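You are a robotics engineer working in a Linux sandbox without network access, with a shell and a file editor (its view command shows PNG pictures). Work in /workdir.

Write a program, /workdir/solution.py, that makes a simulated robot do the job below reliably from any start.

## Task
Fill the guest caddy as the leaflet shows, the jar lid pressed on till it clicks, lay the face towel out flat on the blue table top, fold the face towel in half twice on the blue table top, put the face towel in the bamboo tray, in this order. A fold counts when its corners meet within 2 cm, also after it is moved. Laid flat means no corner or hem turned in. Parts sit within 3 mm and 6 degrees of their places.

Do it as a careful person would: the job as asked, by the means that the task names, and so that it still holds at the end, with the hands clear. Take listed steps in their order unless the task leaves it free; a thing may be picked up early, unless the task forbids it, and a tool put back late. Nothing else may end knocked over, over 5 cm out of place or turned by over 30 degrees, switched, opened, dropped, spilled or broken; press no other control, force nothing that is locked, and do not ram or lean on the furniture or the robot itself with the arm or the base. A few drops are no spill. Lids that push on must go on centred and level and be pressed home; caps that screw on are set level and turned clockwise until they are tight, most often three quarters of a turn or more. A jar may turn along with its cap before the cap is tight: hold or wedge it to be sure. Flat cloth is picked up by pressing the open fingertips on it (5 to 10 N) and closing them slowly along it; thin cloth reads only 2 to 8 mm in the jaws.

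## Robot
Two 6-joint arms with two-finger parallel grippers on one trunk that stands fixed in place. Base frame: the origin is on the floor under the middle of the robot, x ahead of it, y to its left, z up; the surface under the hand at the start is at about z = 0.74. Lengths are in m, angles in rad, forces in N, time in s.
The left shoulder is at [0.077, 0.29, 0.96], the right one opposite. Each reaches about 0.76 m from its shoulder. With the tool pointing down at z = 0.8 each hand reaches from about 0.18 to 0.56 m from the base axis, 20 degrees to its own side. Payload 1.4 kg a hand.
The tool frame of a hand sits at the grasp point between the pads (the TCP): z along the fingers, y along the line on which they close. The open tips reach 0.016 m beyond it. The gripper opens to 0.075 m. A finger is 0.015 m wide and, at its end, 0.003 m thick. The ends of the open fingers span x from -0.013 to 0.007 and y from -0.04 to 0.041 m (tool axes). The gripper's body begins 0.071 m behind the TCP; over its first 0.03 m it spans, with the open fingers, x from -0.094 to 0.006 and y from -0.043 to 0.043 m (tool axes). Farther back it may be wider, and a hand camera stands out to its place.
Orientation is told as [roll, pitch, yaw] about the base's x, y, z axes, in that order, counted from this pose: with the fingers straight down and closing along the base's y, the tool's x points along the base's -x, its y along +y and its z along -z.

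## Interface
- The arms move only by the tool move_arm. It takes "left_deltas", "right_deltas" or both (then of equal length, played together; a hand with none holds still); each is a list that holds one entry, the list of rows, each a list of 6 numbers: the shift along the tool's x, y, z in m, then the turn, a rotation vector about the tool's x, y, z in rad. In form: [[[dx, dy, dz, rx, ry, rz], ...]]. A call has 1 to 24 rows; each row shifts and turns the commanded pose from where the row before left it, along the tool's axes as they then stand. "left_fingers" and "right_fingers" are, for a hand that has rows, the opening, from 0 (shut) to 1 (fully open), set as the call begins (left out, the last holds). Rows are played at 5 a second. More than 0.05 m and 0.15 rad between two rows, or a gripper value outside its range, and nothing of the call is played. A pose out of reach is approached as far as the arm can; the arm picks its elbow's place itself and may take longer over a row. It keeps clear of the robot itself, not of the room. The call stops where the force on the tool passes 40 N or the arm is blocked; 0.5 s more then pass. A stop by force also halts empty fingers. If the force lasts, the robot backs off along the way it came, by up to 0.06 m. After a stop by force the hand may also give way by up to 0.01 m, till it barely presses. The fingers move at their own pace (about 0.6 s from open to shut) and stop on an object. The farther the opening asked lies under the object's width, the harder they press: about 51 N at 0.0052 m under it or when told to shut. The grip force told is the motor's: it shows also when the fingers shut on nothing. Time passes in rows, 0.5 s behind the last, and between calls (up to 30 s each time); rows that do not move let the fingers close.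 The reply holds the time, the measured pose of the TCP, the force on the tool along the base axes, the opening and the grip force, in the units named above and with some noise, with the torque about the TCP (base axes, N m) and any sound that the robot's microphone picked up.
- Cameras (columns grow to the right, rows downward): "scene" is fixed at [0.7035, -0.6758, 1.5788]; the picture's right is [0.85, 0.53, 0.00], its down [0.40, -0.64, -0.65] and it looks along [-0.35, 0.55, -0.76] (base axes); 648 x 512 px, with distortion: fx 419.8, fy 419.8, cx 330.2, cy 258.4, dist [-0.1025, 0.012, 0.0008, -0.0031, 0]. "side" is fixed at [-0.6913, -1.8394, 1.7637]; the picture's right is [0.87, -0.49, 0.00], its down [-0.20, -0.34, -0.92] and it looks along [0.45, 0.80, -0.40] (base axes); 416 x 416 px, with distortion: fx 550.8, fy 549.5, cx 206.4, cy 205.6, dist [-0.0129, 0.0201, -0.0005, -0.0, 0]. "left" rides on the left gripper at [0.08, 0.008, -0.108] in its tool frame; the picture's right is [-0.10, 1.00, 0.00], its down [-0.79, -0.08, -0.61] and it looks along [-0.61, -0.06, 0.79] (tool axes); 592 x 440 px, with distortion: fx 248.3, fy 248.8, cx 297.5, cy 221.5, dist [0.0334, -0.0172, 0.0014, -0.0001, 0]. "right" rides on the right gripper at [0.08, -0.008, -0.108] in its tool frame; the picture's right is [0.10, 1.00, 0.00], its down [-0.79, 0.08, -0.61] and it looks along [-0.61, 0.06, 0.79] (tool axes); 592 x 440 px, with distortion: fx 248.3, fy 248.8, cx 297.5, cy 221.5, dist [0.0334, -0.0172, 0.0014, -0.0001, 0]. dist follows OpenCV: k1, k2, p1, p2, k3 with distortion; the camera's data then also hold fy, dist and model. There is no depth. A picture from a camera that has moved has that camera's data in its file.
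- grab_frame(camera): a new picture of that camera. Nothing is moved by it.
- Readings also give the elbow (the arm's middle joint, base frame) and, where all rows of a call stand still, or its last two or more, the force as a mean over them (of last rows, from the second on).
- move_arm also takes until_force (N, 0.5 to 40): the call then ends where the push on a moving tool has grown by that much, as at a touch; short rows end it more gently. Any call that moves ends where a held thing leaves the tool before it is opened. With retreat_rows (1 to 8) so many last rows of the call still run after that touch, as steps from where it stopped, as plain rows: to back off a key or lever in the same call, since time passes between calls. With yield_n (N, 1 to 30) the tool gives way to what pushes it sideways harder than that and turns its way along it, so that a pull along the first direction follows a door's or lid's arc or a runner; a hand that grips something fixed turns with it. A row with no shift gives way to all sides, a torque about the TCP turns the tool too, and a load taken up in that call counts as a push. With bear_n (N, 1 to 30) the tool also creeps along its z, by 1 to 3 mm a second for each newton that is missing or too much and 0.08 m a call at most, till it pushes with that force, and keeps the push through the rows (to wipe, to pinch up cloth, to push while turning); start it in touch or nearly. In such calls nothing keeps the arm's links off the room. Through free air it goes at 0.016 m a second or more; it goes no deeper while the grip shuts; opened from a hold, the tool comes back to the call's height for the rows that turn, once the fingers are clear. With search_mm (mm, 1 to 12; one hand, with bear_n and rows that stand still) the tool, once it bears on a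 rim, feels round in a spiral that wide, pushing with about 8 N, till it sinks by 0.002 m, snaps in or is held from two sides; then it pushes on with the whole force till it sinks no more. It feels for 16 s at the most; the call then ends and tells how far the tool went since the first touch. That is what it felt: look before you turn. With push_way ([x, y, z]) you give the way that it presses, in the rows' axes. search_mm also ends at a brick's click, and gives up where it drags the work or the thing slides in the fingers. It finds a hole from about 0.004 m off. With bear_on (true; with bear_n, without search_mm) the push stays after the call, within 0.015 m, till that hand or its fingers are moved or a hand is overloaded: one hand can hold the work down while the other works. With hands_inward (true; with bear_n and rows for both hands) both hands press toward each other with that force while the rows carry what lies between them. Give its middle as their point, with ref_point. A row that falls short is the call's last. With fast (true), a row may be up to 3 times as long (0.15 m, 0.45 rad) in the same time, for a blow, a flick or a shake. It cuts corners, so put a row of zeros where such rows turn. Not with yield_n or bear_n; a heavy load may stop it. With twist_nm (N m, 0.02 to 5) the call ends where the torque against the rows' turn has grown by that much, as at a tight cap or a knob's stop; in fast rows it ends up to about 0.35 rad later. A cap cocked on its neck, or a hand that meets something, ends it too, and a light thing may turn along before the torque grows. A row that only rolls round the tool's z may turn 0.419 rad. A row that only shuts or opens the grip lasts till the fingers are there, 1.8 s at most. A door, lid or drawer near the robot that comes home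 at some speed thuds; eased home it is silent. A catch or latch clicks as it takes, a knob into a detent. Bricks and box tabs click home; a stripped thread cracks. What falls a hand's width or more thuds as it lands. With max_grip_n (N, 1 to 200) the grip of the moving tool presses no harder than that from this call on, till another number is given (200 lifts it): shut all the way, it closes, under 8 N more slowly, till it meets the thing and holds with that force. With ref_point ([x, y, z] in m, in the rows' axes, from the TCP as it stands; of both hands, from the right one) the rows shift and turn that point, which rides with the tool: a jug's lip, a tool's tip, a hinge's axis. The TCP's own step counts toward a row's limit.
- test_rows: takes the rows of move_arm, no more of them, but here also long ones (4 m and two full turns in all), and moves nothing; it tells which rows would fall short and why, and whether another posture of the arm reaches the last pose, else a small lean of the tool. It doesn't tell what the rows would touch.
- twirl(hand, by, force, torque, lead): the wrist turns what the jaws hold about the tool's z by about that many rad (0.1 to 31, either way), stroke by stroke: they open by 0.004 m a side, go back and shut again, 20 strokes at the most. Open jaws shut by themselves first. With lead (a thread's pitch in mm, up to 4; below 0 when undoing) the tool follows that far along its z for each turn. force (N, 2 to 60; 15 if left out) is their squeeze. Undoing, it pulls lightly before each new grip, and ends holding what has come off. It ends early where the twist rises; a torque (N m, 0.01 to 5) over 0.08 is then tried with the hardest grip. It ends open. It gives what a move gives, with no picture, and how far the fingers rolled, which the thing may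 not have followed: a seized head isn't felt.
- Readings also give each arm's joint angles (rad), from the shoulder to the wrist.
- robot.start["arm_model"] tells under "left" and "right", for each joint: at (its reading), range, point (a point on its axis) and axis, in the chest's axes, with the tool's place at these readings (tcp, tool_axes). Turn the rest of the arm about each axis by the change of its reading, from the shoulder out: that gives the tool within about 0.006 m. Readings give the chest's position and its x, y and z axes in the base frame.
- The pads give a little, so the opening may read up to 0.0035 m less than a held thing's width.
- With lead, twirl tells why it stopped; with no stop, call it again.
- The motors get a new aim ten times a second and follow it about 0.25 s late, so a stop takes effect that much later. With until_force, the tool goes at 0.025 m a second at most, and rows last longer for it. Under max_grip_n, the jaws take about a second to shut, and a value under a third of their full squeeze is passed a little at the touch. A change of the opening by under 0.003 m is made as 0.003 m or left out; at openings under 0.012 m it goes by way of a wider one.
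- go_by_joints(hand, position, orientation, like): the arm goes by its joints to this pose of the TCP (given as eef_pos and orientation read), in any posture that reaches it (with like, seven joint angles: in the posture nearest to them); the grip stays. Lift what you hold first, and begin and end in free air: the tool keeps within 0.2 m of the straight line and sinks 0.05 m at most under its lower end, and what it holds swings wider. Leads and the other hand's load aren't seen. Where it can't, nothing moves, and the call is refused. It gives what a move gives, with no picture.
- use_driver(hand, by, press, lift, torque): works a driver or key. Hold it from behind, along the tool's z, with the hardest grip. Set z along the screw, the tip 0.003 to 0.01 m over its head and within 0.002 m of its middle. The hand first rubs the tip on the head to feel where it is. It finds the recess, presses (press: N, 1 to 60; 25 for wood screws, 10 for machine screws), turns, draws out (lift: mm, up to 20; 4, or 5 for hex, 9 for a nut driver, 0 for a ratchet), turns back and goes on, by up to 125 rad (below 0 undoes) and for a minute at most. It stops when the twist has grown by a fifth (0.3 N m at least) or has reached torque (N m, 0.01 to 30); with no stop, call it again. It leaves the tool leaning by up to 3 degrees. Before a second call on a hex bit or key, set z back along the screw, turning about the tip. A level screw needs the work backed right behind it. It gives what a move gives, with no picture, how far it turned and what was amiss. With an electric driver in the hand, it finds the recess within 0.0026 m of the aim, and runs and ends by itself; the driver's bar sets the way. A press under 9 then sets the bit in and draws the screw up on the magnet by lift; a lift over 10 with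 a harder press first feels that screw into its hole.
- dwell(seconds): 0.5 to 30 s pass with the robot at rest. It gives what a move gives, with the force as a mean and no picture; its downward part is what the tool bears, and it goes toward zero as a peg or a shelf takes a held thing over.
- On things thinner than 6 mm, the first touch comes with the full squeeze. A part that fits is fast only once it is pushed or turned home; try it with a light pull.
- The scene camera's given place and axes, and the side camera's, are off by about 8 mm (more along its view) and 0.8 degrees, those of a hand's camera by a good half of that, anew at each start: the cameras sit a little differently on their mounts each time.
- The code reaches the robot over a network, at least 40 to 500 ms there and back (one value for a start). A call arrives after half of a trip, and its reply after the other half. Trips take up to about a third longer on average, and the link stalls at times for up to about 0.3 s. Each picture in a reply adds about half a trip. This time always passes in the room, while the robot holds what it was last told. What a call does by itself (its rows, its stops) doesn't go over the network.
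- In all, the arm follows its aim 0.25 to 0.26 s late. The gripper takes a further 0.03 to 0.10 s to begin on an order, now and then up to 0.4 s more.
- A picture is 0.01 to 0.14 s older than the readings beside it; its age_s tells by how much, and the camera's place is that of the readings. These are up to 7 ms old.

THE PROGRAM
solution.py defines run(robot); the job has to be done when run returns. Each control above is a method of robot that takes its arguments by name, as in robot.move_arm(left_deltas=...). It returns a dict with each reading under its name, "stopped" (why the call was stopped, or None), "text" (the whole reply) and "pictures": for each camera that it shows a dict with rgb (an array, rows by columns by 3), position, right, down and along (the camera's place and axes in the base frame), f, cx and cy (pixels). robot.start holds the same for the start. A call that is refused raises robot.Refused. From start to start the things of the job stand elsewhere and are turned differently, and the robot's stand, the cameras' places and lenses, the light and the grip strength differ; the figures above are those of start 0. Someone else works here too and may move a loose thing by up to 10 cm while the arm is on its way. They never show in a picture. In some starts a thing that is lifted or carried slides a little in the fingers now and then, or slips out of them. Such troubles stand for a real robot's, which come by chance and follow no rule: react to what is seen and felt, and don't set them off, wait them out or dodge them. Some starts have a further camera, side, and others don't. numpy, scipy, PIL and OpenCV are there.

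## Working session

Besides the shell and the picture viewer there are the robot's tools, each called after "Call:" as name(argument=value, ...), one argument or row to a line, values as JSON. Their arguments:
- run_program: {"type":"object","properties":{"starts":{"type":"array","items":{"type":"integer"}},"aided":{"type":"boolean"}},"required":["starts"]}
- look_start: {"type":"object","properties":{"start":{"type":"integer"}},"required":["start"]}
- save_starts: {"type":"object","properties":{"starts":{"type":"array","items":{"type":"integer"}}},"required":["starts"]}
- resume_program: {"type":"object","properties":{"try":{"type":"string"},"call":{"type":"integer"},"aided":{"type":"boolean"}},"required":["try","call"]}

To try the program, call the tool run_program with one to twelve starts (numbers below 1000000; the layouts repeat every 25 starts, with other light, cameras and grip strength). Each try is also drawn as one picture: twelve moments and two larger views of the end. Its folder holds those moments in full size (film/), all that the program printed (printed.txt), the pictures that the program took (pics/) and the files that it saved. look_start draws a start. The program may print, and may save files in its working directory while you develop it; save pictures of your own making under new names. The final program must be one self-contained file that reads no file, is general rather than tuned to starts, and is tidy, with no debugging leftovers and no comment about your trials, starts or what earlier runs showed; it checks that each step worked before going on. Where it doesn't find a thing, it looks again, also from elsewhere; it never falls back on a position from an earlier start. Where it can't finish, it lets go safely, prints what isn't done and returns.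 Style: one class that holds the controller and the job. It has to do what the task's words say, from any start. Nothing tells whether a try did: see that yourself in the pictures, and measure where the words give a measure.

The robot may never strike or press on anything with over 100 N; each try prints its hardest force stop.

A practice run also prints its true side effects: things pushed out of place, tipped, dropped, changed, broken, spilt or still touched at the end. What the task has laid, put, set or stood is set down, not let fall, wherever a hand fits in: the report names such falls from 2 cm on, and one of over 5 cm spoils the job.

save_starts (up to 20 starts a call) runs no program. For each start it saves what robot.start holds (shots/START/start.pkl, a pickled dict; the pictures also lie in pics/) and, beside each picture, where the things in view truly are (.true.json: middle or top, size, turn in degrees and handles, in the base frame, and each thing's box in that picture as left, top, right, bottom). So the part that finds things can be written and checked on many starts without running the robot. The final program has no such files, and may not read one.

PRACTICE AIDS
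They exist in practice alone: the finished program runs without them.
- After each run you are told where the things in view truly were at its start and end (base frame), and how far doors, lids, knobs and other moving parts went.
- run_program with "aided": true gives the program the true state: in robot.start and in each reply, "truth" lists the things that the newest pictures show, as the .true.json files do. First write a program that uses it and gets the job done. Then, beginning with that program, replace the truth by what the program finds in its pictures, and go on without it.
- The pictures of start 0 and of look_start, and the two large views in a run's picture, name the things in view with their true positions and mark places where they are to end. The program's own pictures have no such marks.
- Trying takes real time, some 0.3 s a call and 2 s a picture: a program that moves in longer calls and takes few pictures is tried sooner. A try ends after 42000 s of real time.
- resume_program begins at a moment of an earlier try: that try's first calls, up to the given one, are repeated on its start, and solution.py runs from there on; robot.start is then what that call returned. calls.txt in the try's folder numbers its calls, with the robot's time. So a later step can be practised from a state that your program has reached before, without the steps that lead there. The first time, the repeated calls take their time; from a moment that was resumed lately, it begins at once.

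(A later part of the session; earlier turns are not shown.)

View /workdir/runs/016_start1/film.png

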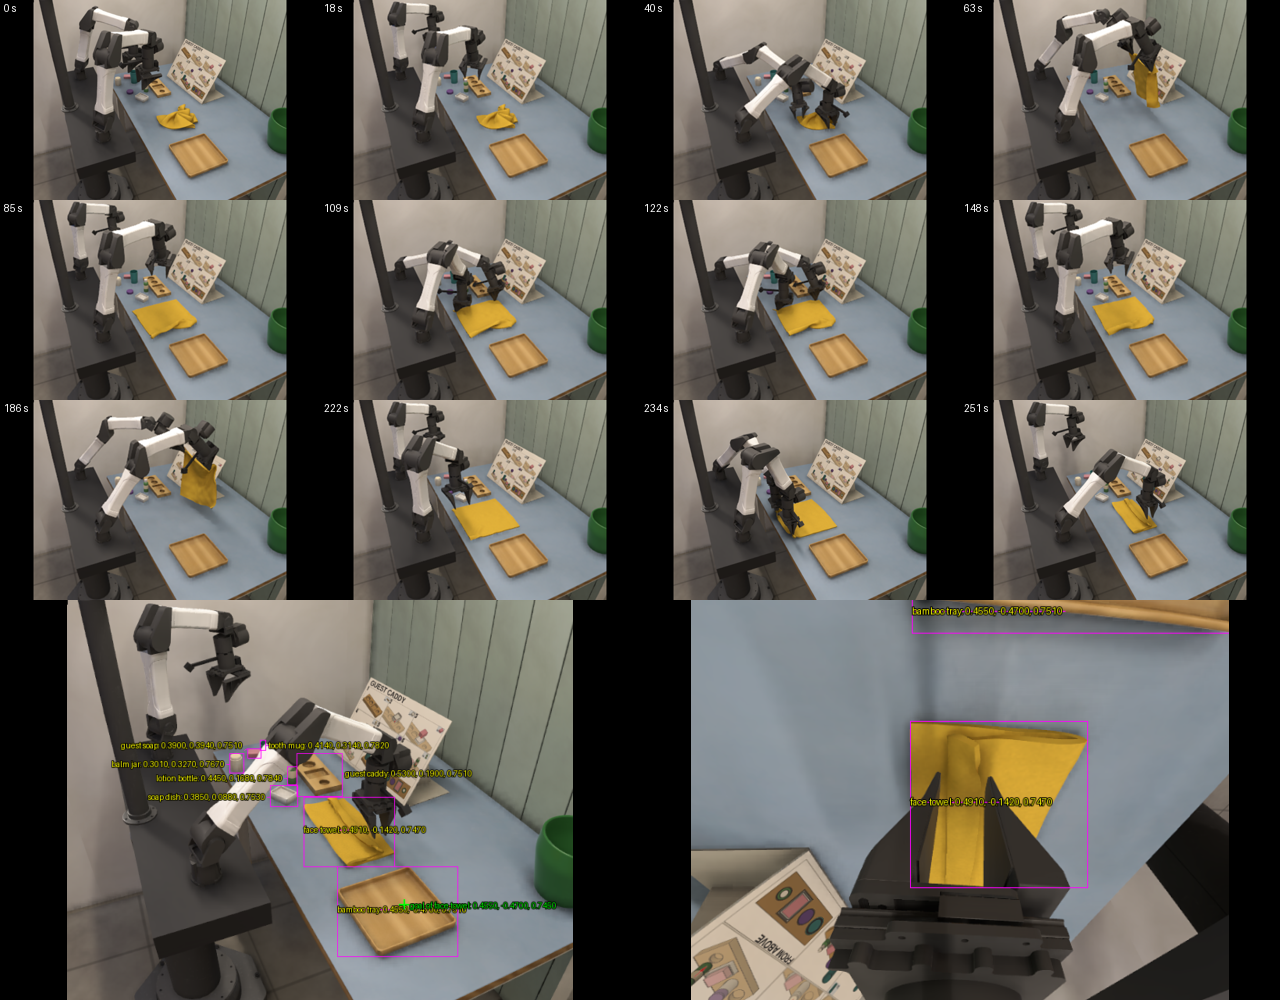

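```bash
cd /workdir && cat > dev/xr.py <<'EOF'

def snap(J, tag=None):
    return rel(J, tag) if tag else tw(J)
def ridge_spot(J, hand, a, b, inset, bias=0.0):
    """a, b: corner records of an edge; the hand faces into the cloth"""
    along = unit(b.xy - a.xy); inward = unit(a.inward - (a.inward @ along) * along)
    s = J.spot(hand, a, at((a.xy + b.xy) / 2 + inset * inward + bias * along, CLOTH), heading(inward))
    s.ends = (Record(**vars(a)), Record(**vars(b))); s.inward = inward; s.along = along
    return s
def ridge_sight(J, spots, opening):
    J.travel({h: J.aloft(h, [at(s.tip[:2], CLOTH + 0.05)], [(s.yaw, s.pitch)])[0] for h, s in spots.items()}, opening)
    for h, s in spots.items():
        v = J.look(h); new = [near_corner(v, c) for c in s.ends]
        s.tip = s.tip + at(np.mean([n - c.xy for n, c in zip(new, s.ends)], 0), 0)
        for n, c in zip(new, s.ends): c.xy = n
def ridge_pinch(J, spots, opening, press, grip=50.0):
    poses = {h: tip_at(s.tip, CLOTH, tool_axes(s.yaw, s.pitch)) for h, s in spots.items()}
    J.move({h: [raised(p, 0.03)] for h, p in poses.items()}, step=0.02)
    for h, p in poses.items(): J.settle(h, raised(p, 0.03))
    J.move({h: [p] for h, p in poses.items()}, step=0.008, press=press, rest=1)
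    log('down', {h: im(J.tip(h) - s.tip) for h, s in spots.items()}); snap(J, 'pressed')
    J.grip(dict.fromkeys(spots, 0.0), max_grip_n=grip)
    snap(J, 'pinched')
    for h in spots: J.look(h)
    J.move({h: [raised(p, 0.015)] for h, p in poses.items()}, step=0.008)
def ridge_lay(J, spots, way, shift, length=0.135, drag=0.03, low=0.012, high=0.02):
    """lifts, then lays with the hems trailing; the tips end at tip + shift*way"""
    def over(s, far, z): return at(s.tip[:2] + (shift - far) * way, TABLE + z)
    J.carry({h: [over(s, shift, 0.06), over(s, shift, length - 0.02), over(s, shift, length + high + 0.01)] for h, s in spots.items()}, spots, spots, 0.015, rest=2)
    snap(J, 'hang')
    J.carry({h: [over(s, length + drag, length + high + 0.01)] for h, s in spots.items()}, spots, spots, 0.015, rest=2)
    steps = [(length + drag - 0.01, length + 0.005), (length - 0.025, length - 0.035)]
    J.carry({h: [over(s, *x) for x in steps] for h, s in spots.items()}, spots, spots, 0.012)
    snap(J, 'landing')
    J.carry({h: [over(s, *x) for x in [(0.05, 0.04), (0.02, 0.022), (0.0, low)]] for h, s in spots.items()}, spots, spots, 0.012)
    snap(J, 'laid')
    J.grip(dict.fromkeys(spots, 0.04), rows=2)
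    J.carry({h: [over(s, -0.004, 0.03), over(s, -0.004, 0.08)] for h, s in spots.items()}, spots, spots, 0.012)
    snap(J, 'free')
    for h in spots: J.look(h)
def fold1(J, sq, opening=0.042, press=6.0, inset=0.025, bias=0.0, **k):
    c = corners_of(sq)
    spots = {'left': ridge_spot(J, 'left', c[0], c[3], inset, bias), 'right': ridge_spot(J, 'right', c[1], c[2], inset, bias)}
    ridge_sight(J, spots, opening); ridge_pinch(J, spots, opening, press)
    ridge_lay(J, spots, unit(sq[3] - sq[0]), 0.05, **k)
    return spots
EOF
cat > dev/x7.py <<'EOF'
def main(robot):
    J = resumed(robot); sq = square_of(rel(J, 'flat'))
    fold1(J, sq, **ARGS)
    J.park('left'); J.look('left')
run = tapped(main)
EOF
sed -i "s/('harness.py','spy.py','xw.py')/('harness.py','spy.py','xw.py','xr.py')/" dev/rs.py && python dev/rs.py 015_start1 121 x7.py 'ARGS={}' && cat src/57_plan.py
```

```text
    # ------------------------------------------------------------------------ choosing poses

    def solids(self, *but):
        return [solid_of(name, thing) for name, thing in self.things.items()
                if name not in but and name not in self.held] + [self.leaflet] * bool(self.leaflet)

    def reaches(self, hand, *poses, opening=OPENING):
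        """Whether the arm takes these poses with something to spare."""
        arm = self.true_arm(hand)
        for p, axes in poses:
            if norm(p - 0.22 * axes[:, 2] - arm.points[1]) > 0.56:
                return False
            q, miss = reach(arm, p, axes, 0.08)
            if (miss > 5e-4 or body_gap(self.arms[hand], q, opening) < 0.0
                    or inverse(arm, p + 0.012 * unit(p - arm.points[1]), axes, q, 0.08)[1] > 5e-4):
                return False
        return True

    def room(self, hand, pose, opening, rise, solids):
        """The gap that a hand keeps on its way down to a pose; -1 where it cannot get there."""
        poses = [raised(pose, height) for height in {0.0, rise / 2, rise}]
        least = min(gaps(hand_points(*pose, opening), solids).min() for pose in poses)
        return least if least > 0 and self.reaches(hand, *poses, opening=opening) else -1.0

    def apart(self, poses, opening=OPENING):
        return arms_gap(self.arms, {hand: reach(self.true_arm(hand), *poses[hand])[0]
                                    for hand in HANDS}, opening)

    def bearing(self, hand, p):
        return heading(at(p, 0.0) - self.arms[hand].points[0])

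    def lifted(self, hand, pose, level):
        """The pose raised to a level, and drawn in or out as far as the arm needs for that."""
        p, axes = pose
        inward = unit(at(self.arms[hand].points[0] - p, 0.0))
        for pull in sorted(np.arange(-0.08, 0.2, 0.02), key=abs):
            high = at(p, max(p[2], level)) + pull * inward, axes
            if self.reaches(hand, high):
                return high
        return pose

    def leeway(self, paths, opening):
        """By how much moving hands keep farther from things than they should; below 0 if not."""
        routes = self.routes(paths, 0.02)
        arms = {hand: self.true_arm(hand) for hand in HANDS}
        angles, solids, table = {hand: self.angles(hand) for hand in HANDS}, self.solids(), []
        solids += [self.heap] if self.heap else []
        for stage in zip(*routes.values()):
            angles.update(zip(routes, stage))
            row = [[arms_gap(self.arms, angles, opening) + 0.01]]
            for hand in routes:
                p, axes, joints, _ = forward(arms[hand], angles[hand])
                points = [hand_points(p, axes, opening)] + [
                    (np.vstack(SHAPES[name].bodies) @ grip.axes.T + grip.p) @ axes.T + p
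                    for name, grip in self.held.items() if grip.hand == hand]
                row += [[body_gap(self.arms[hand], angles[hand], opening) + 0.01],
                        gaps(np.vstack(points), solids), gaps(joints[3:], solids) - 0.04]
            table.append(np.concatenate(row))
        wanted = np.minimum(0.02, np.minimum(table[0], table[-1]) - 0.004)
        return (np.array(table) - wanted).min()

    def travel(self, goals, opening=None):
        """Takes hands to their poses by the lowest way that is clear."""
        fingers = None if opening is None else dict.fromkeys(goals, opening)
        width = opening or max(self.reading[hand + "_opening"] for hand in goals)
        for _ in range(2):
            ways = []
            for level in (0.0, 0.86, 0.9, 0.95, 1.0):
                paths = {hand: [self.lifted(hand, pose, level) for pose in (self.pose(hand), goal)]
                         * (level > 0) + [goal] for hand, goal in goals.items()}
                ways.append((self.leeway(paths, width), paths))
                if ways[-1][0] >= 0:
                    break
            leeway, paths = max(ways, key=lambda way: way[0])
            if leeway < -0.012:
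                raise Trouble("no clear way for the " + " and ".join(goals) + " hand")
            stop = self.move(paths, fingers=fingers)
            if not stop or all(norm(self.pose(hand)[0] - goals[hand][0]) < 0.012 for hand in goals):
                return
            if "out of reach" not in stop:
                break
        raise Trouble(stop)

    def vantage(self, hand, points):
        """A pose from which the hand's camera shows most of the points, steeply and from near."""
        place, camera = self.cameras[hand]
        shoulder = self.arms[hand].points[0]
        facing, poses, costs = self.bearing(hand, points.mean(0)), [], []
        spots = np.array([at(shoulder + far * yawed(facing + swing)[:, 0], z) for far, swing, z in product(
            np.arange(0.2, 0.56, 0.04), (-0.6, -0.3, 0.0, 0.3, 0.6), (0.92, 0.96, 1.0, 1.04, 1.08))])
        for yaw, pitch in product(np.arange(-1.6, 1.61, 0.4), (-0.15, 0.0, 0.15, 0.3, 0.45)):
            axes = tool_axes(facing + yaw, pitch)
            eyes = spots + axes @ place
            rays = points - eyes[:, None]
            x, y, depth = np.moveaxis(rays @ axes @ camera.T, -1, 0)
            x, y = np.abs(x) / np.maximum(depth, 0.01), y / np.maximum(depth, 0.01)
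            shown = (x < 1.1) & (np.abs(y) < 0.82) & ((y < -0.15) | (x > np.minimum(0.55 + 0.75 * y, 0.8)))
            cost = 3 * (1 - shown.mean(1)) + (norm(rays[..., :2]) / -rays[..., 2]).mean(1) \
                + norm(rays).mean(1)
            poses += [(spot, axes) for spot in spots]
            costs += list(np.where(eyes[:, 0] > STAND.half[0] + 0.01, cost, np.inf))
        return next(poses[i] for i in np.argsort(costs)
                    if self.room(hand, poses[i], OPENING, 0.0, self.solids()) > 0.025)

    def rest_pose(self, hand):
        return np.array([0.29, SIDE[hand] * 0.42, 0.99]), tool_axes(SIDE[hand] * 0.3, 0.05)

    def park(self, *hands):
        """Takes empty hands out to their own sides."""
        goals = {hand: self.rest_pose(hand) for hand in hands
                 if norm(self.pose(hand)[0] - self.rest_pose(hand)[0]) > 0.03}
        if goals:
            self.travel(goals, OPENING)
```

Call:
resume_program(
  try="015_start1",
  call=121,
  aided=true,
)

```text
start 1: the program ran to its end; ended at 264 s after 32 calls; force stops 0; side effects: none; picture: runs/017_start1/film.png
truly, at the start (base frame, m): tooth mug middle [0.414, 0.314, 0.782], turned -97.0 degrees; balm jar middle [0.301, 0.327, 0.767], turned -106.0 degrees; soap dish middle [0.385, 0.088, 0.753], turned -152.0 degrees; lotion bottle middle [0.445, 0.168, 0.784], turned -90.0 degrees; guest soap middle [0.39, 0.394, 0.751], turned -112.0 degrees; jar lid middle [0.341, 0.194, 0.747], turned -49.0 degrees; face towel middle [0.511, -0.2, 0.762], its own corners [[0.58, -0.107, 0.743], [0.553, -0.245, 0.743], [0.546, -0.296, 0.744], [0.394, -0.121, 0.749]], 31% lying open; blue table top top [0.63, -0.12, 0.74], turned -90.0 degrees; bamboo tray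 top [0.455, -0.47, 0.745], turned -90.0 degrees; guest caddy middle [0.53, 0.19, 0.751], turned -90.0 degrees; bamboo tray middle [0.455, -0.47, 0.751], turned -90.0 degrees
truly, at the end (base frame, m): tooth mug middle [0.414, 0.314, 0.782], turned -97.0 degrees; balm jar middle [0.301, 0.327, 0.767], turned -106.0 degrees; soap dish middle [0.385, 0.088, 0.753], turned -152.0 degrees; lotion bottle middle [0.445, 0.168, 0.784], turned -90.0 degrees; guest soap middle [0.39, 0.394, 0.751], turned -112.0 degrees; jar lid middle [0.341, 0.194, 0.747], turned -49.0 degrees; face towel middle [0.415, -0.144, 0.747], its own corners [[0.354, 0.001, 0.743], [0.353, -0.285, 0.743], [0.346, -0.291, 0.748], [0.339, -0.002, 0.745]], 50% lying open; blue table top top [0.63, -0.12, 0.74], turned -90.0 degrees; bamboo tray top [0.455, -0.47, 0.745], turned -90.0 degrees; bamboo tray middle [0.455, -0.47, 0.751], turned -90.0 degrees; guest caddy middle [0.53, 0.19, 0.751], turned -90.0 degrees
```

```bash
cd /workdir; cat runs/017_start1/log.txt | cut -c1-250
```

```text
[122 0] flat [[577, 4, 743], [577, -293, 743], [291, -284, 743], [287, 0, 743]] open 1.0 near [290, 286, 284, 284] wide 412 [74.9, 74.5] []
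[124 227] near left [279, -9] [-8, -9]
[124 227] near left [577, -3] [0, -7]
[125 227] near right [284, -286] [-7, -2]
[125 227] near right [574, -295] [-3, -2]
[129 231] settle err [1.3, -0.9, 2.6] 
[132 234] settle err [-0.8, -0.4, -2.7] 
[133 237] down {'left': [1, -3, 1], 'right': [-1, 2, 0]}
[134 237] pressed [[576, 5, 743], [578, -293, 743], [291, -284, 743], [287, 0, 743]] open 1.0 near [289, 287, 284, 284] wide 413 [40.2, 41.3] [[429, -34, 745], [428, -264, 744]]
[135 239] grip [(0.0039, 59.6), (0.0039, 55.5)]
[136 239] pinched [[551, 7, 743], [562, -288, 743], [310, -291, 743], [301, 1, 743]] open 0.88 near [250, 252, 252, 250] wide 389 [3.9, 3.9] [[427, -33, 745], [430, -264, 744]]
[141 245] hang [[435, -5, 764], [422, -276, 774], [419, -291, 772], [413, -3, 763]] open 0.1 near [22, 15, 15, 22] wide 288 [3.9, 3.9] []
[144 250] landing [[332, -1, 743], [325, -278, 743], [304, -281, 747], [318, -4, 744]] open 0.23 near [14, 21, 21, 14] wide 281 [3.9, 3.9] []
[146 254] laid [[365, 5, 743], [353, -285, 743], [347, -290, 748], [351, 4, 743]] open 0.48 near [14, 8, 8, 14] wide 296 [3.9, 3.9] [[476, -31, 754], [475, -265, 755]]
[147 256] grip [(0.0398, 0.1), (0.0398, 0.0)]
[149 258] free [[354, 1, 743], [353, -285, 743], [346, -291, 748], [339, -2, 745]] open 0.5 near [15, 9, 9, 15] wide 292 [39.8, 39.8] []
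```

```bash
cd /workdir && python dev/t_sc.py 4 320 017_1:136 017_1:137:left 017_1:138:right 017_1:141 017_1:146 017_1:149 017_1:150:left 017_1:151:right && cat dev/lib.py
```

```text
import glob,sys,pickle,json,os,time
sys.path.insert(0,'/workdir/dev')
open('/tmp/all.py','w').write(''.join(open(_f).read() for _f in sorted(glob.glob('/workdir/src/*.py'))))
exec(compile(open('/tmp/all.py').read(),'/tmp/all.py','exec'))
from cam import load, truth
from montage import montage
np.set_printoptions(precision=2,suppress=True,linewidth=200)
NAMES={'soap dish':'dish','guest soap':'soap','balm jar':'jar','jar lid':'lid','lotion bottle':'bottle','tooth mug':'mug','guest caddy':'caddy','bamboo tray':'tray','leaflet':'leaflet'}
def rpy(o): return Rotation.from_euler('xyz',o).as_matrix()@DOWN
def bgr(v): return np.ascontiguousarray(np.clip(v['rgb'] if isinstance(v,dict) else v.rgb,0,255).astype(np.uint8)[...,::-1])
def true_pose(t):
    return np.array([t['centre'][0],t['centre'][1],t['foot_top_z'][0]]),yawed(np.radians(t['yaw']+90))
def big(v,s=3): return cv2.resize(bgr(v),None,fx=s,fy=s,interpolation=cv2.INTER_CUBIC)
def dots(o,uv,s=3,col=(0,0,255),r=1):
    for a in np.reshape(uv,(-1,2)):
        if np.abs(a).max()<5000: cv2.circle(o,tuple(((a+0.5)*s-0.5).round().astype(int).tolist()),r,col,-1)

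def log(*a): print(*a)
def run_log(r):
    D=pickle.load(open(glob.glob(f'/workdir/runs/{r}/log.pkl')[0],'rb'))
    for n,kw,rr in D['calls']:
        for p in (rr.get('pictures') or {}).values(): p['rgb']=cv2.imdecode(p['rgb'],1)
    return D
class Fake:
    def __init__(s,start): s.start=start
    def grab_frame(s,camera): return s.r
def replay(r,upto=None):
    "yields (call number, job, view, reply) for each hand picture"
    D=run_log(r); rb=Fake(D['start']); J=GuestCaddyJob(rb)
    for i,(n,kw,rr) in enumerate(D['calls'][:upto]):
        if n=='grab_frame':
            if kw['camera'] in HANDS: rb.r=rr; yield i+1,J,J.look(kw['camera']),rr
        elif 'left_eef_pos' in rr: J.reading=rr
def top(views,c,half=0.25,z=0.744,s=1000):
    g=np.moveaxis(np.mgrid[c[0]+half:c[0]-half:-1/s,c[1]+half:c[1]-half:-1/s],0,-1)
    ims=[sample(v.rgb,project(v,np.dstack([g,np.full(g.shape[:2],z)]))) for v in views]
    o=np.ascontiguousarray(np.max(ims,0).astype(np.uint8)[...,::-1])
    return o,(lambda p:((np.array(c[:2])+half-np.array(p)[...,:2])*s)[...,::-1])
def towel_truth(rr): return next((t for t in rr.get('truth') or [] if t['name']=='face towel'),None)
def draw_cloth(views,cl,t=None,half=0.22):
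    o,px=top(views,cl.middle,half)
    dots(o,px(cl.points[cl.seen][::4]),1,(0,255,0),0); dots(o,px(cl.points[~cl.seen][::4]),1,(0,0,255),1)
    for c in cloth_corners(cl):
        cv2.line(o,tuple(px(c.xy).astype(int).tolist()),tuple(px(c.xy+.03*c.inward).astype(int).tolist()),(255,0,0),2); cv2.putText(o,'%.1f'%c.doubt,tuple((px(c.xy-.01*c.inward)+[-20,0]).astype(int).tolist()),0,.4,(120,0,0),1)
    H=hems(cl)[:2]
    for k,h in enumerate(H):
        a,b=[px(e.xy).astype(int) for e in h.ends]; cv2.line(o,tuple(a.tolist()),tuple(b.tolist()),(255,0,255),2-k); cv2.putText(o,'%.1f'%h.doubt,tuple(((a+b)//2).tolist()),0,.5,(0,0,0),2)
    if t:
        for i,c in enumerate(t['own_corners']): dots(o,px(c),1,(0,0,255),3); cv2.putText(o,str(i),tuple((px(c)+4).astype(int).tolist()),0,.5,(0,0,255),1)
    return o
def layout(s):
    T={}
    for k in (s%25+25,s%25):
        if k<40: T.update(truth(k))
    return T
class Replayer:
    "feeds a run's logged replies to the present code, whatever it asks; stops at the first call of another kind"
    Refused=RuntimeError
    def __init__(s,r): s.D=run_log(r); s.start=s.D['start']; s.i=0
def states(r):
    return pickle.load(open(f'/workdir/runs/{r}/states.pkl','rb'))
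def job_at(D,S,k):
    "the job as it was just before grab_frame call k, with a robot that returns that picture"
    J=GuestCaddyJob.__new__(GuestCaddyJob); vars(J).update(pickle.loads(S[k])); J.robot=Fake(D['start']); J.robot.r=D['calls'][k-1][2]
    if 'arms' not in D: D['arms']=GuestCaddyJob(J.robot).arms
    J.arms=D['arms']; return J
def restore(r,call,D=None):
    D=D or run_log(r); J=job_at(D,states(r),call)
    return J,D['calls'][call-1][1]['camera'],J.robot.r
def overlay(J,v,s=2,crop=(0,300)):
    o=big(v,s)
    for n,t in J.things.items():
        if n in J.held: g=J.held[n]; t=Record(p=v.tcp+v.tool@g.p,axes=v.tool@g.axes)
        if overlap(v,n,v.dark.astype(np.float32),v.dark*0,t.p,t.axes)[1]<.05: continue
        pts=bright_edges(v,n,t.p,t.axes)[0] if len(SHAPES[n].edges) else outline(v,n,t.p,t.axes)[0]
        dots(o,project(v,pts),s,(0,0,255) if n in J.held else (255,0,0),1)
    return o[crop[0]*s:crop[1]*s]
```

View /workdir/view/a.png

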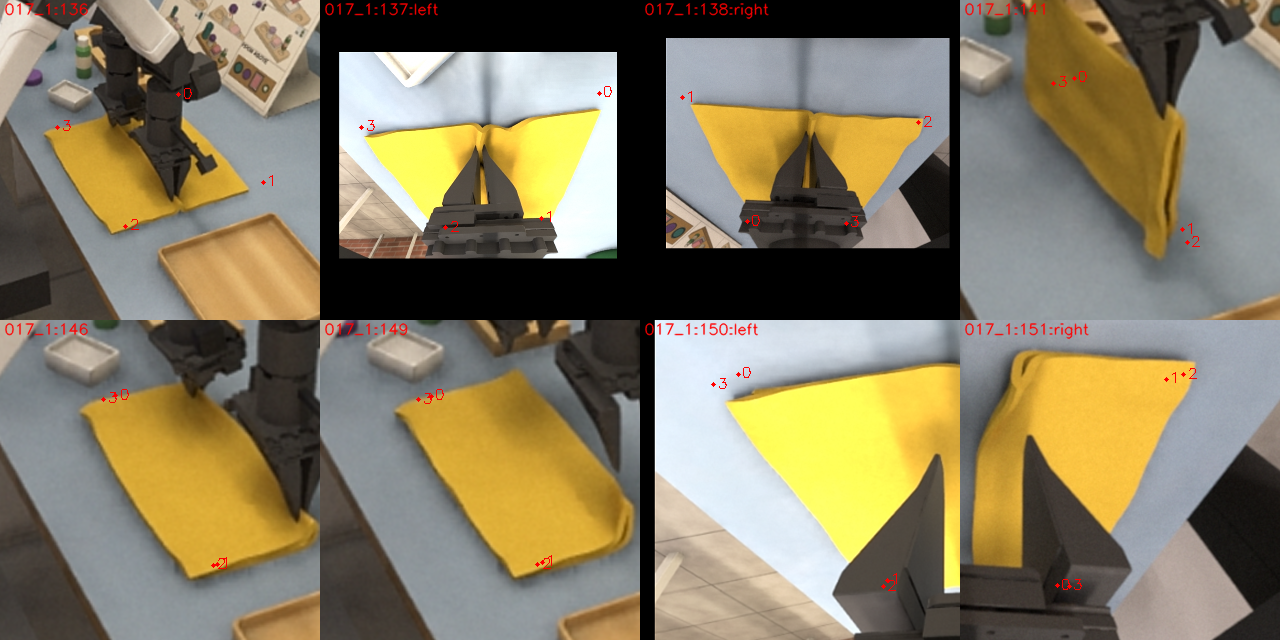

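```bash
cd /workdir && tail -4 runs/017_start1/calls.txt | cut -c1-150; cat >> dev/xr.py <<'EOF'
def fold2(J, opening=0.042, press=6.0, inset=0.07, bias=0.0, **k):
    cl, _ = seen(J, 'HALF', np.array([[.34, 0], [.34, -.29], [.49, -.29], [.49, 0]])); q = quadrangle(cl).corners
    c = corners_of(q)
    spots = {'right': ridge_spot(J, 'right', c[0], c[1], inset, bias)}
    J.park('left')
    ridge_sight(J, spots, opening); ridge_pinch(J, spots, opening, press)
    ridge_lay(J, spots, unit(q[1] - q[0]), 0.05, **k)
    return spots
EOF
cat > dev/x8.py <<'EOF'
def main(robot):
    J = resumed(robot); rel(J, 'half')
    fold2(J, **ARGS)
    J.park('right'); J.look('right'); snap(J, 'end')
run = tapped(main)
EOF
python dev/rs.py 017_start1 152 x8.py 'ARGS={}'
```

```text
150 258.4 s grab_frame
151 258.8 s grab_frame
152 263.1 s move_arm
153 263.3 s grab_frame
```

Call:
resume_program(
  try="017_start1",
  call=152,
  aided=true,
)

```text
start 1: the program ran to its end; ended at 274 s after 7 calls; force stops 0; side effects: none; picture: runs/018_start1/film.png
truly, at the start (base frame, m): tooth mug middle [0.414, 0.314, 0.782], turned -97.0 degrees; balm jar middle [0.301, 0.327, 0.767], turned -106.0 degrees; soap dish middle [0.385, 0.088, 0.753], turned -152.0 degrees; lotion bottle middle [0.445, 0.168, 0.784], turned -90.0 degrees; guest soap middle [0.39, 0.394, 0.751], turned -112.0 degrees; jar lid middle [0.341, 0.194, 0.747], turned -49.0 degrees; face towel middle [0.511, -0.2, 0.762], its own corners [[0.58, -0.107, 0.743], [0.553, -0.245, 0.743], [0.546, -0.296, 0.744], [0.394, -0.121, 0.749]], 31% lying open; blue table top top [0.63, -0.12, 0.74], turned -90.0 degrees; bamboo tray top [0.455, -0.47, 0.745], turned -90.0 degrees; guest caddy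 middle [0.53, 0.19, 0.751], turned -90.0 degrees; bamboo tray middle [0.455, -0.47, 0.751], turned -90.0 degrees
truly, at the end (base frame, m): tooth mug middle [0.414, 0.314, 0.782], turned -97.0 degrees; balm jar middle [0.301, 0.327, 0.767], turned -106.0 degrees; soap dish middle [0.385, 0.088, 0.753], turned -152.0 degrees; lotion bottle middle [0.445, 0.168, 0.784], turned -90.0 degrees; guest soap middle [0.39, 0.394, 0.751], turned -112.0 degrees; jar lid middle [0.341, 0.194, 0.747], turned -49.0 degrees; face towel middle [0.415, -0.144, 0.747], its own corners [[0.354, 0.001, 0.743], [0.353, -0.285, 0.743], [0.346, -0.291, 0.748], [0.339, -0.002, 0.745]], 50% lying open; blue table top top [0.63, -0.12, 0.74], turned -90.0 degrees; bamboo tray top [0.455, -0.47, 0.745], turned -90.0 degrees; bamboo tray middle [0.455, -0.47, 0.751], turned -90.0 degrees; guest caddy middle [0.53, 0.19, 0.751], turned -90.0 degrees
Traceback (most recent call last):
  File "solution.py", line 1762, in run
    main(tap)
    ~~~~^^^^^
  File "solution.py", line 1926, in main
    fold2(J, **ARGS)
    ~~~~~^^^^^^^^^^^
  File "solution.py", line 1911, in fold2
    cl, _ = seen(J, 'HALF', np.array([[.34, 0], [.34, -.29], [.49, -.29], [.49, 0]])); q = quadrangle(cl).corners
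                                                                                           ^^^^^^^^^^^^^^^^^^^^^^
AttributeError: 'NoneType' object has no attribute 'corners'
```

```bash
cd /workdir; cat runs/018_start1/log.txt | cut -c1-250
```

```text
[153 0] half [[354, 1, 743], [353, -285, 743], [346, -291, 748], [339, -2, 745]] open 0.5 near [15, 9, 9, 15] wide 292 [74.9, 39.8] []
[159 274] HALF open 0.5 top 0.786 [[354, 1, 743], [353, -285, 743], [346, -291, 748], [339, -2, 745]] sides [286.0, 10.5, 289.1, 15.4] jaws [74.9, 74.9]
[159 274]    seen False 1.0 area 0.0373 None
[159 274] Traceback (most recent call last):
  File "solution.py", line 1762, in run
    main(tap)
    ~~~~^^^^^
  File "solution.py", line 1926, in main
    fold2(J, **ARGS)
    ~~~~~^^^^^^^^^^^
  File "solution.py", line 1911, in fold2
    cl, _ = seen(J, 'HALF', np.array([[.34, 0], [.34, -.29], [.49, -.29], [.49, 0]])); q = quadrangle(cl).corners
                                                                                           ^^^^^^^^^^^^^^^^^^^^^^
AttributeError: 'NoneType' object has no attribute 'corners'
```

```bash
cd /workdir && cat dev/t_top.py; OL=1 python dev/t_top.py 0.2 3 018_1:158:2 018_1:158:1 && cp view/a.png view/b.png && python dev/pics.py 018_start1 3 0.7 - 155 158 159; cut -c1-60 runs/018_start1/calls.txt | tail -8
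```

```text
# t_top.py half cols RUN_start:call ... : top views from the hand pictures just before a call (raw, nearest view wins) with true corners
from lib import *
half,cols=float(sys.argv[1]),int(sys.argv[2]); ims=[];labs=[];C={}
for a in sys.argv[3:]:
    r,n=a.split(':')[:2]; n=int(n); r=r.replace('_','_start')
    if r not in C: C[r]=run_log(r),states(r)
    D,S=C[r]; ks=[k for k in sorted(S) if k<=n][-int((a.split(':')+[2])[2]):]; views=[]
    for k in ks:
        J=job_at(D,S,k)
        views.append(J.look(D['calls'][k-1][1]['camera']))
    t=next(filter(None,(towel_truth(D['calls'][k][2]) for k in range(ks[-1]-1,len(D['calls'])))))
    c=np.array(t['own_corners']); m=(c.max(0)+c.min(0))/2; cl=cloth_outline(views)
    g=np.moveaxis(np.mgrid[m[0]+half:m[0]-half:-.001,m[1]+half:m[1]-half:-.001],0,-1); g=np.dstack([g,np.full(g.shape[:2],.744)])
    tot=0;w=1e-9
    for v in views:
        px=project(v,g); sh=1-cv2.dilate(v.own,np.ones((7,7),np.uint8)).astype(np.float32); sh[:2]=sh[-2:]=sh[:,:2]=sh[:,-2:]=0
        tr=(sample(sh,px)/norm(g-v.place)**30*1e-12)[...,None]; tot=tot+tr*sample(v.rgb,px); w=w+tr
    o=np.ascontiguousarray(np.clip(tot/w,0,255).astype(np.uint8)[...,::-1]); px=lambda p:((m[:2]+half-np.array(p)[...,:2])*1000)[...,::-1]
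    for i,p in enumerate(c): dots(o,px(p),1,(0,0,255),2); cv2.putText(o,str(i),tuple((px(p)+4).astype(int).tolist()),0,.5,(0,0,255),1)
    if cl is not None and os.environ.get("OL"):
        dots(o,px(cl.points[::3]),1,(0,160,0),0)
        for k in cloth_corners(cl): dots(o,px(k.xy),1,(255,0,0),2)
    ims.append(o); labs.append(a+' %.2f'%t['lies_open'])
montage(ims,cols,'view/a.png',1.0,None,labs)
152 263.1 s move_arm
153 263.3 s grab_frame
154 267.1 s move_arm
155 267.3 s grab_frame
156 269.9 s move_arm
157 273.6 s move_arm
158 273.8 s grab_frame
159 274.2 s grab_frame
```

View /workdir/view/b.png

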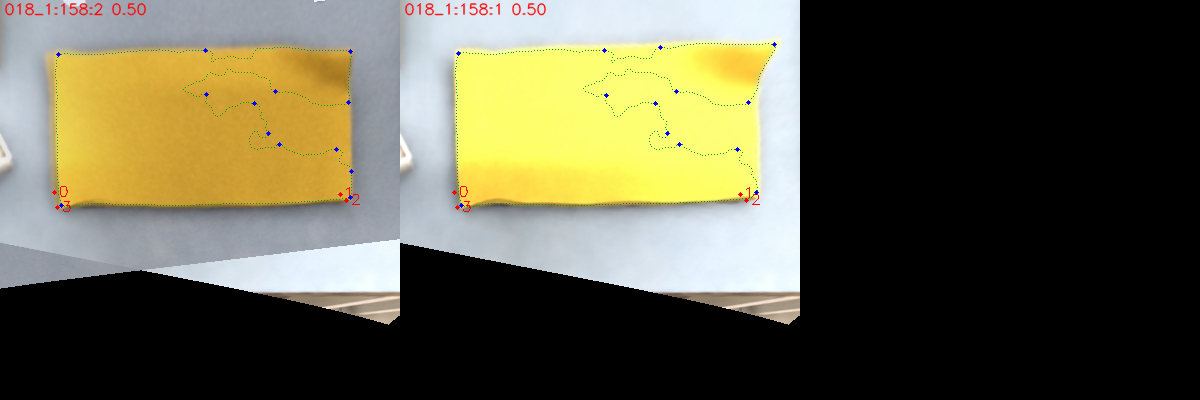

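View /workdir/view/a.png

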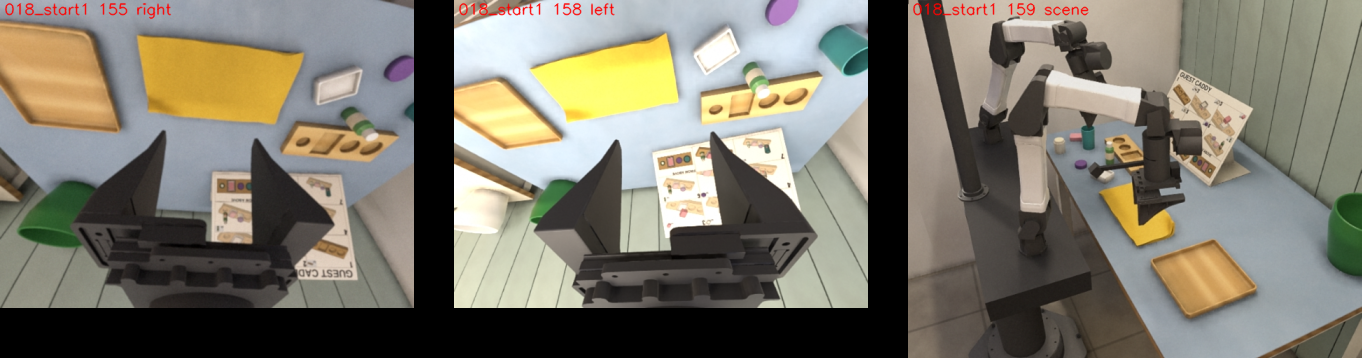

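```bash
cd /workdir && cat src/30_vision.py
```

```text
# ---------------------------------------------------------------------------- pictures

def make_view(picture):
    """A picture with its lens and its camera's place; axes holds right, down and along as rows."""
    axes = np.array([picture["right"], picture["down"], picture["along"]], float)
    matrix = np.array([[picture["f"], 0.0, picture["cx"]],
                       [0.0, picture.get("fy", picture["f"]), picture["cy"]], [0.0, 0.0, 1.0]])
    return Record(rgb=np.asarray(picture["rgb"], np.float32), matrix=matrix,
                  dist=np.array(picture.get("dist", np.zeros(5)), float),
                  place=np.array(picture["position"], float), axes=rot(rotvec(axes)), masks={})


def project(view, points):
    local = (points - view.place) @ view.axes.T
    depth = np.maximum(local[..., 2], 1e-3)
    x, y = local[..., 0] / depth, local[..., 1] / depth
    k1, k2, p1, p2, k3 = view.dist
    r2 = np.minimum(x * x + y * y, 2.6)
    radial = 1 + r2 * (k1 + r2 * (k2 + r2 * k3))
    xy = np.stack([x * radial + 2 * p1 * x * y + p2 * (r2 + 2 * x * x),
                   y * radial + 2 * p2 * x * y + p1 * (r2 + 2 * y * y)], -1)
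    return np.clip(xy, -8, 8) * np.diag(view.matrix)[:2] + view.matrix[:2, 2]


def on_plane(view, pixels, z):
    """Where the rays through the pixels meet the level z."""
    xy = cv2.undistortPoints(np.array(pixels, float).reshape(-1, 1, 2), view.matrix, view.dist)
    rays = np.column_stack([xy[:, 0], np.ones(len(xy))]) @ view.axes
    return view.place + rays * ((z - view.place[2]) / np.minimum(rays[:, 2:], -1e-3))


def sample(image, pixels, outside=0.0):
    """The image at the given places, an array of shape (n, 2) or (n, m, 2)."""
    pixels = np.asarray(pixels, np.float32)
    grid = pixels.reshape(len(pixels), -1, 2)
    values = cv2.remap(image, grid[..., 0], grid[..., 1], cv2.INTER_LINEAR,
                       borderMode=cv2.BORDER_CONSTANT, borderValue=(outside,) * 3)
    return values.reshape(pixels.shape[:-1] + image.shape[2:])


def in_picture(view, pixels, border=3):
    size = np.array(view.rgb.shape[1::-1])
    return ((pixels >= border) & (pixels < size - border)).all(-1)


def table_colour(view):
    """The colour of the table top in this picture, or None where too little of it shows."""
    grid = np.mgrid[0.3:0.6:0.006, -0.45:0.5:0.006].reshape(2, -1).T
    pixels = project(view, np.column_stack([grid, np.full(len(grid), TABLE)]))
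    pixels = pixels[in_picture(view, pixels)]
    if len(pixels) < 300:
        return None
    colours = sample(cv2.blur(view.rgb, (3, 3)), pixels) + 4
    chroma = np.log(colours[:, [0, 2]] / colours[:, [1]])
    bluish = (chroma[:, 1] - chroma[:, 0] > -0.08) & (chroma[:, 0] > -0.35) \
        & (chroma[:, 0] < 0.12) & (chroma[:, 1] < 0.25) & (colours[:, 1] > 75)
    if bluish.sum() < max(250, 0.3 * len(pixels)):
        return None
    middle = np.median(chroma[bluish], 0)
    return np.median(colours[bluish & (norm(chroma - middle) < 0.06)], 0)


def balance(view, table):
    """Gives the view its colours as counted from the table's, and marks what is dark grey."""
    logs = np.log((cv2.GaussianBlur(view.rgb, (0, 0), 0.9) + 4) / table.astype(np.float32))
    view.red, view.blue = logs[..., 0] - logs[..., 1], logs[..., 2] - logs[..., 1]
    view.light = logs[..., 1]
    grey = (np.abs(view.red - 0.1) < 0.2) & (np.abs(view.blue + 0.12) < 0.22)
    dark = (grey & (view.light < -0.75)).astype(np.uint8)
    view.dark = cv2.morphologyEx(dark, cv2.MORPH_OPEN, np.ones((3, 3), np.uint8))


def colour_mask(view, colours):
    """How well each pixel agrees with one of the colours, from 0 to 1."""
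    for colour in colours:
        if colour not in view.masks:
            red, blue, red_spread, blue_spread = COLOURS[colour]
            redder = view.red - red
            if colour in ("wood", "towel"):
                redder[(view.rgb[..., 0] > 248) & (redder < 0)] = 0.0
            far = (redder / red_spread) ** 2 + ((view.blue - blue) / blue_spread) ** 2
            view.masks[colour] = ((1 - view.dark) / (1 + far ** 3)).astype(np.float32)
    return np.maximum.reduce([view.masks[colour] for colour in colours])


def draw_bodies(canvas, view, bodies, p, axes, corner=(0, 0)):
    for body in bodies:
        hull = cv2.convexHull((project(view, body @ axes.T + p) - corner).astype(np.float32))
        cv2.fillConvexPoly(canvas, np.round(hull * 8).astype(np.int32), 1, shift=3)


def hidden_by(view, things, grow=3):
    """Mask of the hand and of the things, each given as (name, place, axes)."""
    canvas = view.own.copy()
    for name, p, axes in things:
        draw_bodies(canvas, view, SHAPES[name].bodies, p, axes)
    return cv2.dilate(canvas, np.ones((2 * grow + 1,) * 2, np.uint8))


def overlap(view, name, mask, hidden, p, axes):
    """How well the thing at this pose covers the mask (1 at best), and how much of it shows."""
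    pixels = project(view, np.vstack(SHAPES[name].bodies) @ axes.T + p)
    low, high = np.floor(pixels.min(0)).astype(int) - 6, np.ceil(pixels.max(0)).astype(int) + 7
    first, last = np.maximum(low, 0), np.minimum(high, mask.shape[::-1])
    if (last - first < 8).any():
        return -1.0, 0.0
    canvas = np.zeros((last - first)[::-1], np.uint8)
    draw_bodies(canvas, view, SHAPES[name].bodies, p, axes, first)
    window = np.s_[first[1]:last[1], first[0]:last[0]]
    free = 1 - hidden[window]
    inside = (canvas & free).astype(bool)
    around = (cv2.dilate(canvas, np.ones((9, 9), np.uint8)) & free).astype(bool) & ~inside
    area = cv2.contourArea(cv2.convexHull(pixels.astype(np.float32)))
    shown = inside.sum() / max(area, canvas.sum(), 1.0)
    if shown < 0.3 or around.sum() < 10:
        return -1.0, shown
    return float(mask[window][inside].mean() - mask[window][around].mean()), shown


def locate(view, name, seeds, hidden, z=TABLE):
    """The upright pose near one of the seeds (x, y, yaw) at which the thing fits best."""
    mask = colour_mask(view, SHAPES[name].colours)
    lever = SHAPES[name].size[:2].max()
    moves = np.diag([1.0, 1.0, 1.0 / lever])[:3 if SHAPES[name].period else 2]

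    def score(pose):
        value, shown = overlap(view, name, mask, hidden, at(pose, z), yawed(pose[2]))
        return value - 0.3 * max(0.0, 0.8 - shown)

    def climb(value, pose, steps):
        for step in steps:
            for _ in range(8):
                tries = [pose + sign * step * move for move in moves for sign in (1, -1)]
                values = [score(other) for other in tries]
                if max(values) <= value:
                    break
                value, pose = max(values), tries[int(np.argmax(values))]
        return value, pose

    found = sorted(((score(seed), seed) for seed in np.array(seeds, float)), key=lambda f: -f[0])
    found = [climb(*f, (0.012, 0.006)) for f in found[:4] if f[0] > -0.9]
    if not found:
        return None
    value, pose = climb(*max(found, key=lambda f: f[0]), (0.003, 0.0015))
    return Record(p=at(pose, z), axes=yawed(pose[2]), score=value)


def blob_seeds(view, name, hidden, allowed):
    """Poses worth trying for a thing: the thick spots of its colour at allowed places."""
    model = SHAPES[name]
    mask = (colour_mask(view, model.colours[:1]) > 0.5) & (hidden == 0)
    mask = cv2.morphologyEx(mask.astype(np.uint8), cv2.MORPH_OPEN, np.ones((3, 3), np.uint8))
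    count, _, stats, middles = cv2.connectedComponentsWithStats(mask)
    pixels = [middles[i] for i in range(1, count) if stats[i, cv2.CC_STAT_AREA] > 25]
    depth = cv2.distanceTransform(mask, cv2.DIST_L2, 3)
    peaks = np.argwhere((depth > 3) & (depth >= cv2.dilate(depth, np.ones((13, 13)))))[:, ::-1]
    pixels += list(peaks[np.unique(peaks // 8, axis=0, return_index=True)[1]])
    if not pixels:
        return []
    yaws = np.arange(0.0, min(model.period, np.pi), np.pi / 8) if model.period else [0.0]
    places = on_plane(view, pixels, TABLE + model.size[2] / 2)
    return [(x, y, yaw) for x, y, _ in places if allowed(x, y) for yaw in yaws]


def outline(view, name, p, axes):
    """Points on the thing's outline in this view, with the outward way at each in the picture."""
    bodies = [body @ axes.T + p for body in SHAPES[name].bodies]
    flats = [project(view, body).astype(np.float32) for body in bodies]
    orders = [cv2.convexHull(flat, returnPoints=False).ravel() for flat in flats]
    step = max(0.002, 2.5 * norm(p - view.place) / view.matrix[0, 0])
    points, normals = [], []
    for body, order in zip(bodies, orders):
        where, ways = resampled(body[order], step)
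        pixels = project(view, where)
        keep = np.ones(len(where), bool)
        for flat, other in zip(flats, orders):
            if other is not order:
                keep &= [cv2.pointPolygonTest(flat[other], tuple(u), True) < -2 for u in pixels]
        points.append(where[keep])
        normals.append(-turned_left(unit(project(view, where + 1e-4 * ways) - pixels))[keep])
    return np.vstack(points), np.vstack(normals)


def bright_edges(view, name, p, axes):
    """Like outline, for the thing's inner edges; of a recess only the walls that face the view."""
    points, ways = SHAPES[name].edges @ axes.T + p, SHAPES[name].ways @ axes.T
    outward = np.cross(ways, axes[:, 2])
    sight = view.place - points
    facing = (sight * outward).sum(1) > 0.15 * (sight @ axes[:, 2])
    rim = SHAPES[name].edges[:, 2] > SHAPES[name].size[2] - 1e-4
    points, ways = points[facing | rim], ways[facing | rim]
    return points, turned_left(unit(project(view, points + 1e-4 * ways) - project(view, points)))


def find_edges(view, pixels, normals, span, mask, hidden):
    """How far along each normal the edge lies, and a weight for it.

    With a mask the edge is where that colour ends; without, where the brightness drops.
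    """
    steps = np.arange(-span - 3, span + 3.01, 0.5)
    line = pixels[:, None] + steps[:, None] * normals[:, None]
    aside = turned_left(normals)[:, None]
    colours = sum(sample(view.rgb, line + shift * aside) for shift in (-1, 0, 1)) / 3
    drop = (colours[:, 4:-8] + colours[:, 5:-7] - colours[:, 7:-5] - colours[:, 8:-4]) / 2
    if mask is None:
        strength = (drop[..., 0] - 0.3 * drop[..., 2]) / 25
    else:
        share = sample(mask, line)
        ending = np.clip(share[:, :-12] - 0.8 * share[:, 12:], 0, 1)
        strength = ending * norm(drop) / 30 if span <= 3 else share[:, 3:-9] - share[:, 9:-3]
    steps = steps[6:-6]
    best = np.argmax((strength * (1 - 0.3 * (steps / span) ** 2))[:, 1:-1], 1) + 1
    a, b, c = (strength[np.arange(len(best)), best + i] for i in (-1, 0, 1))
    offsets = steps[best] + 0.5 * np.clip(0.5 * (a - c) / np.minimum(a - 2 * b + c, -1e-9), -1, 1)
    found = pixels + offsets[:, None] * normals
    shown = in_picture(view, found) & (sample(hidden, found, 1) == 0)
    return offsets, np.clip(1.5 * b - 0.15, 0, 1) * shown, shown


def fit_edges(view, edges_at, p, axes, spread, spans, hidden, start=None):
    """Turns and shifts a thing till its edges lie on the picture's.

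    edges_at(p, axes, span) lists (points, normals, mask).  spread is the covariance of the turn
    about p and the shift, as known before; start is a nearer pose to begin from.
    """
    prior = np.linalg.inv(spread)
    twist = np.zeros(6) if start is None else \
        np.concatenate([rotvec(start.axes @ axes.T), start.p - p])
    for span in spans:
        here, turned = p + twist[3:], rot(twist[:3]) @ axes
        groups = []
        for points, normals, mask in edges_at(here, turned, span):
            if len(points):
                pixels = project(view, points)
                moved = [np.cross(e, points - here) for e in np.eye(3)] + list(np.eye(3))
                slope = np.column_stack([
                    ((project(view, points + 1e-5 * m) - pixels) * normals).sum(1) / 1e-5
                    for m in moved])
                groups.append((slope, *find_edges(view, pixels, normals, span, mask, hidden)))
        slope, offsets, weights, shown = (np.concatenate(g) for g in zip(*groups))
        step, noise = np.zeros(6), 0.8 + 0.35 * (span - 2)
        for scale in (1.0, 0.6, 0.4, 0.3, 0.3):
            trust = weights / (1 + ((offsets - slope @ step) / (scale * span)) ** 2) ** 2
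            information = prior + slope.T @ (slope * trust[:, None]) / noise ** 2
            step = np.linalg.solve(information,
                                   slope.T @ (trust * offsets) / noise ** 2 - prior @ twist)
        twist = twist + step
    agree = (weights > 0.2) & (np.abs(offsets - slope @ step) < 0.8)
    return Record(p=p + twist[3:], axes=rot(twist[:3]) @ axes, twist=twist,
                  spread=np.linalg.inv(information), count=int(agree.sum()),
                  share=agree.sum() / max(shown.sum(), 1))


def fit_thing(view, name, p, axes, spread, hidden, start=None, spans=(7, 4, 3, 2, 2)):
    mask = colour_mask(view, SHAPES[name].colours)

    def edges_at(here, turned, span):
        if len(SHAPES[name].edges) and span <= 3:
            return [(*bright_edges(view, name, here, turned), None)]
        return [(*outline(view, name, here, turned), mask)]

    return fit_edges(view, edges_at, p, axes, spread, spans, hidden, start)


def fit_fingers(view, tcp, axes, spread):
    """The pose of the open hand as its own camera sees it."""
    mask = cv2.GaussianBlur(view.dark.astype(np.float32), (0, 0), 0.7)
    fingers = [resampled(line, 0.0012, closed=False)
               for line in (FINGER_LINE, FINGER_LINE[::-1] * [1, -1, 1])]
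    where, ways = (np.vstack(part) for part in zip(*fingers))

    def edges_at(here, turned, span):
        points = where @ turned.T + here
        along = project(view, points + 1e-4 * ways @ turned.T) - project(view, points)
        return [(points, turned_left(unit(along)), mask)]

    return fit_edges(view, edges_at, tcp, axes, spread, (22, 14, 8, 4, 3, 2, 2),
                     np.zeros_like(view.dark))
```

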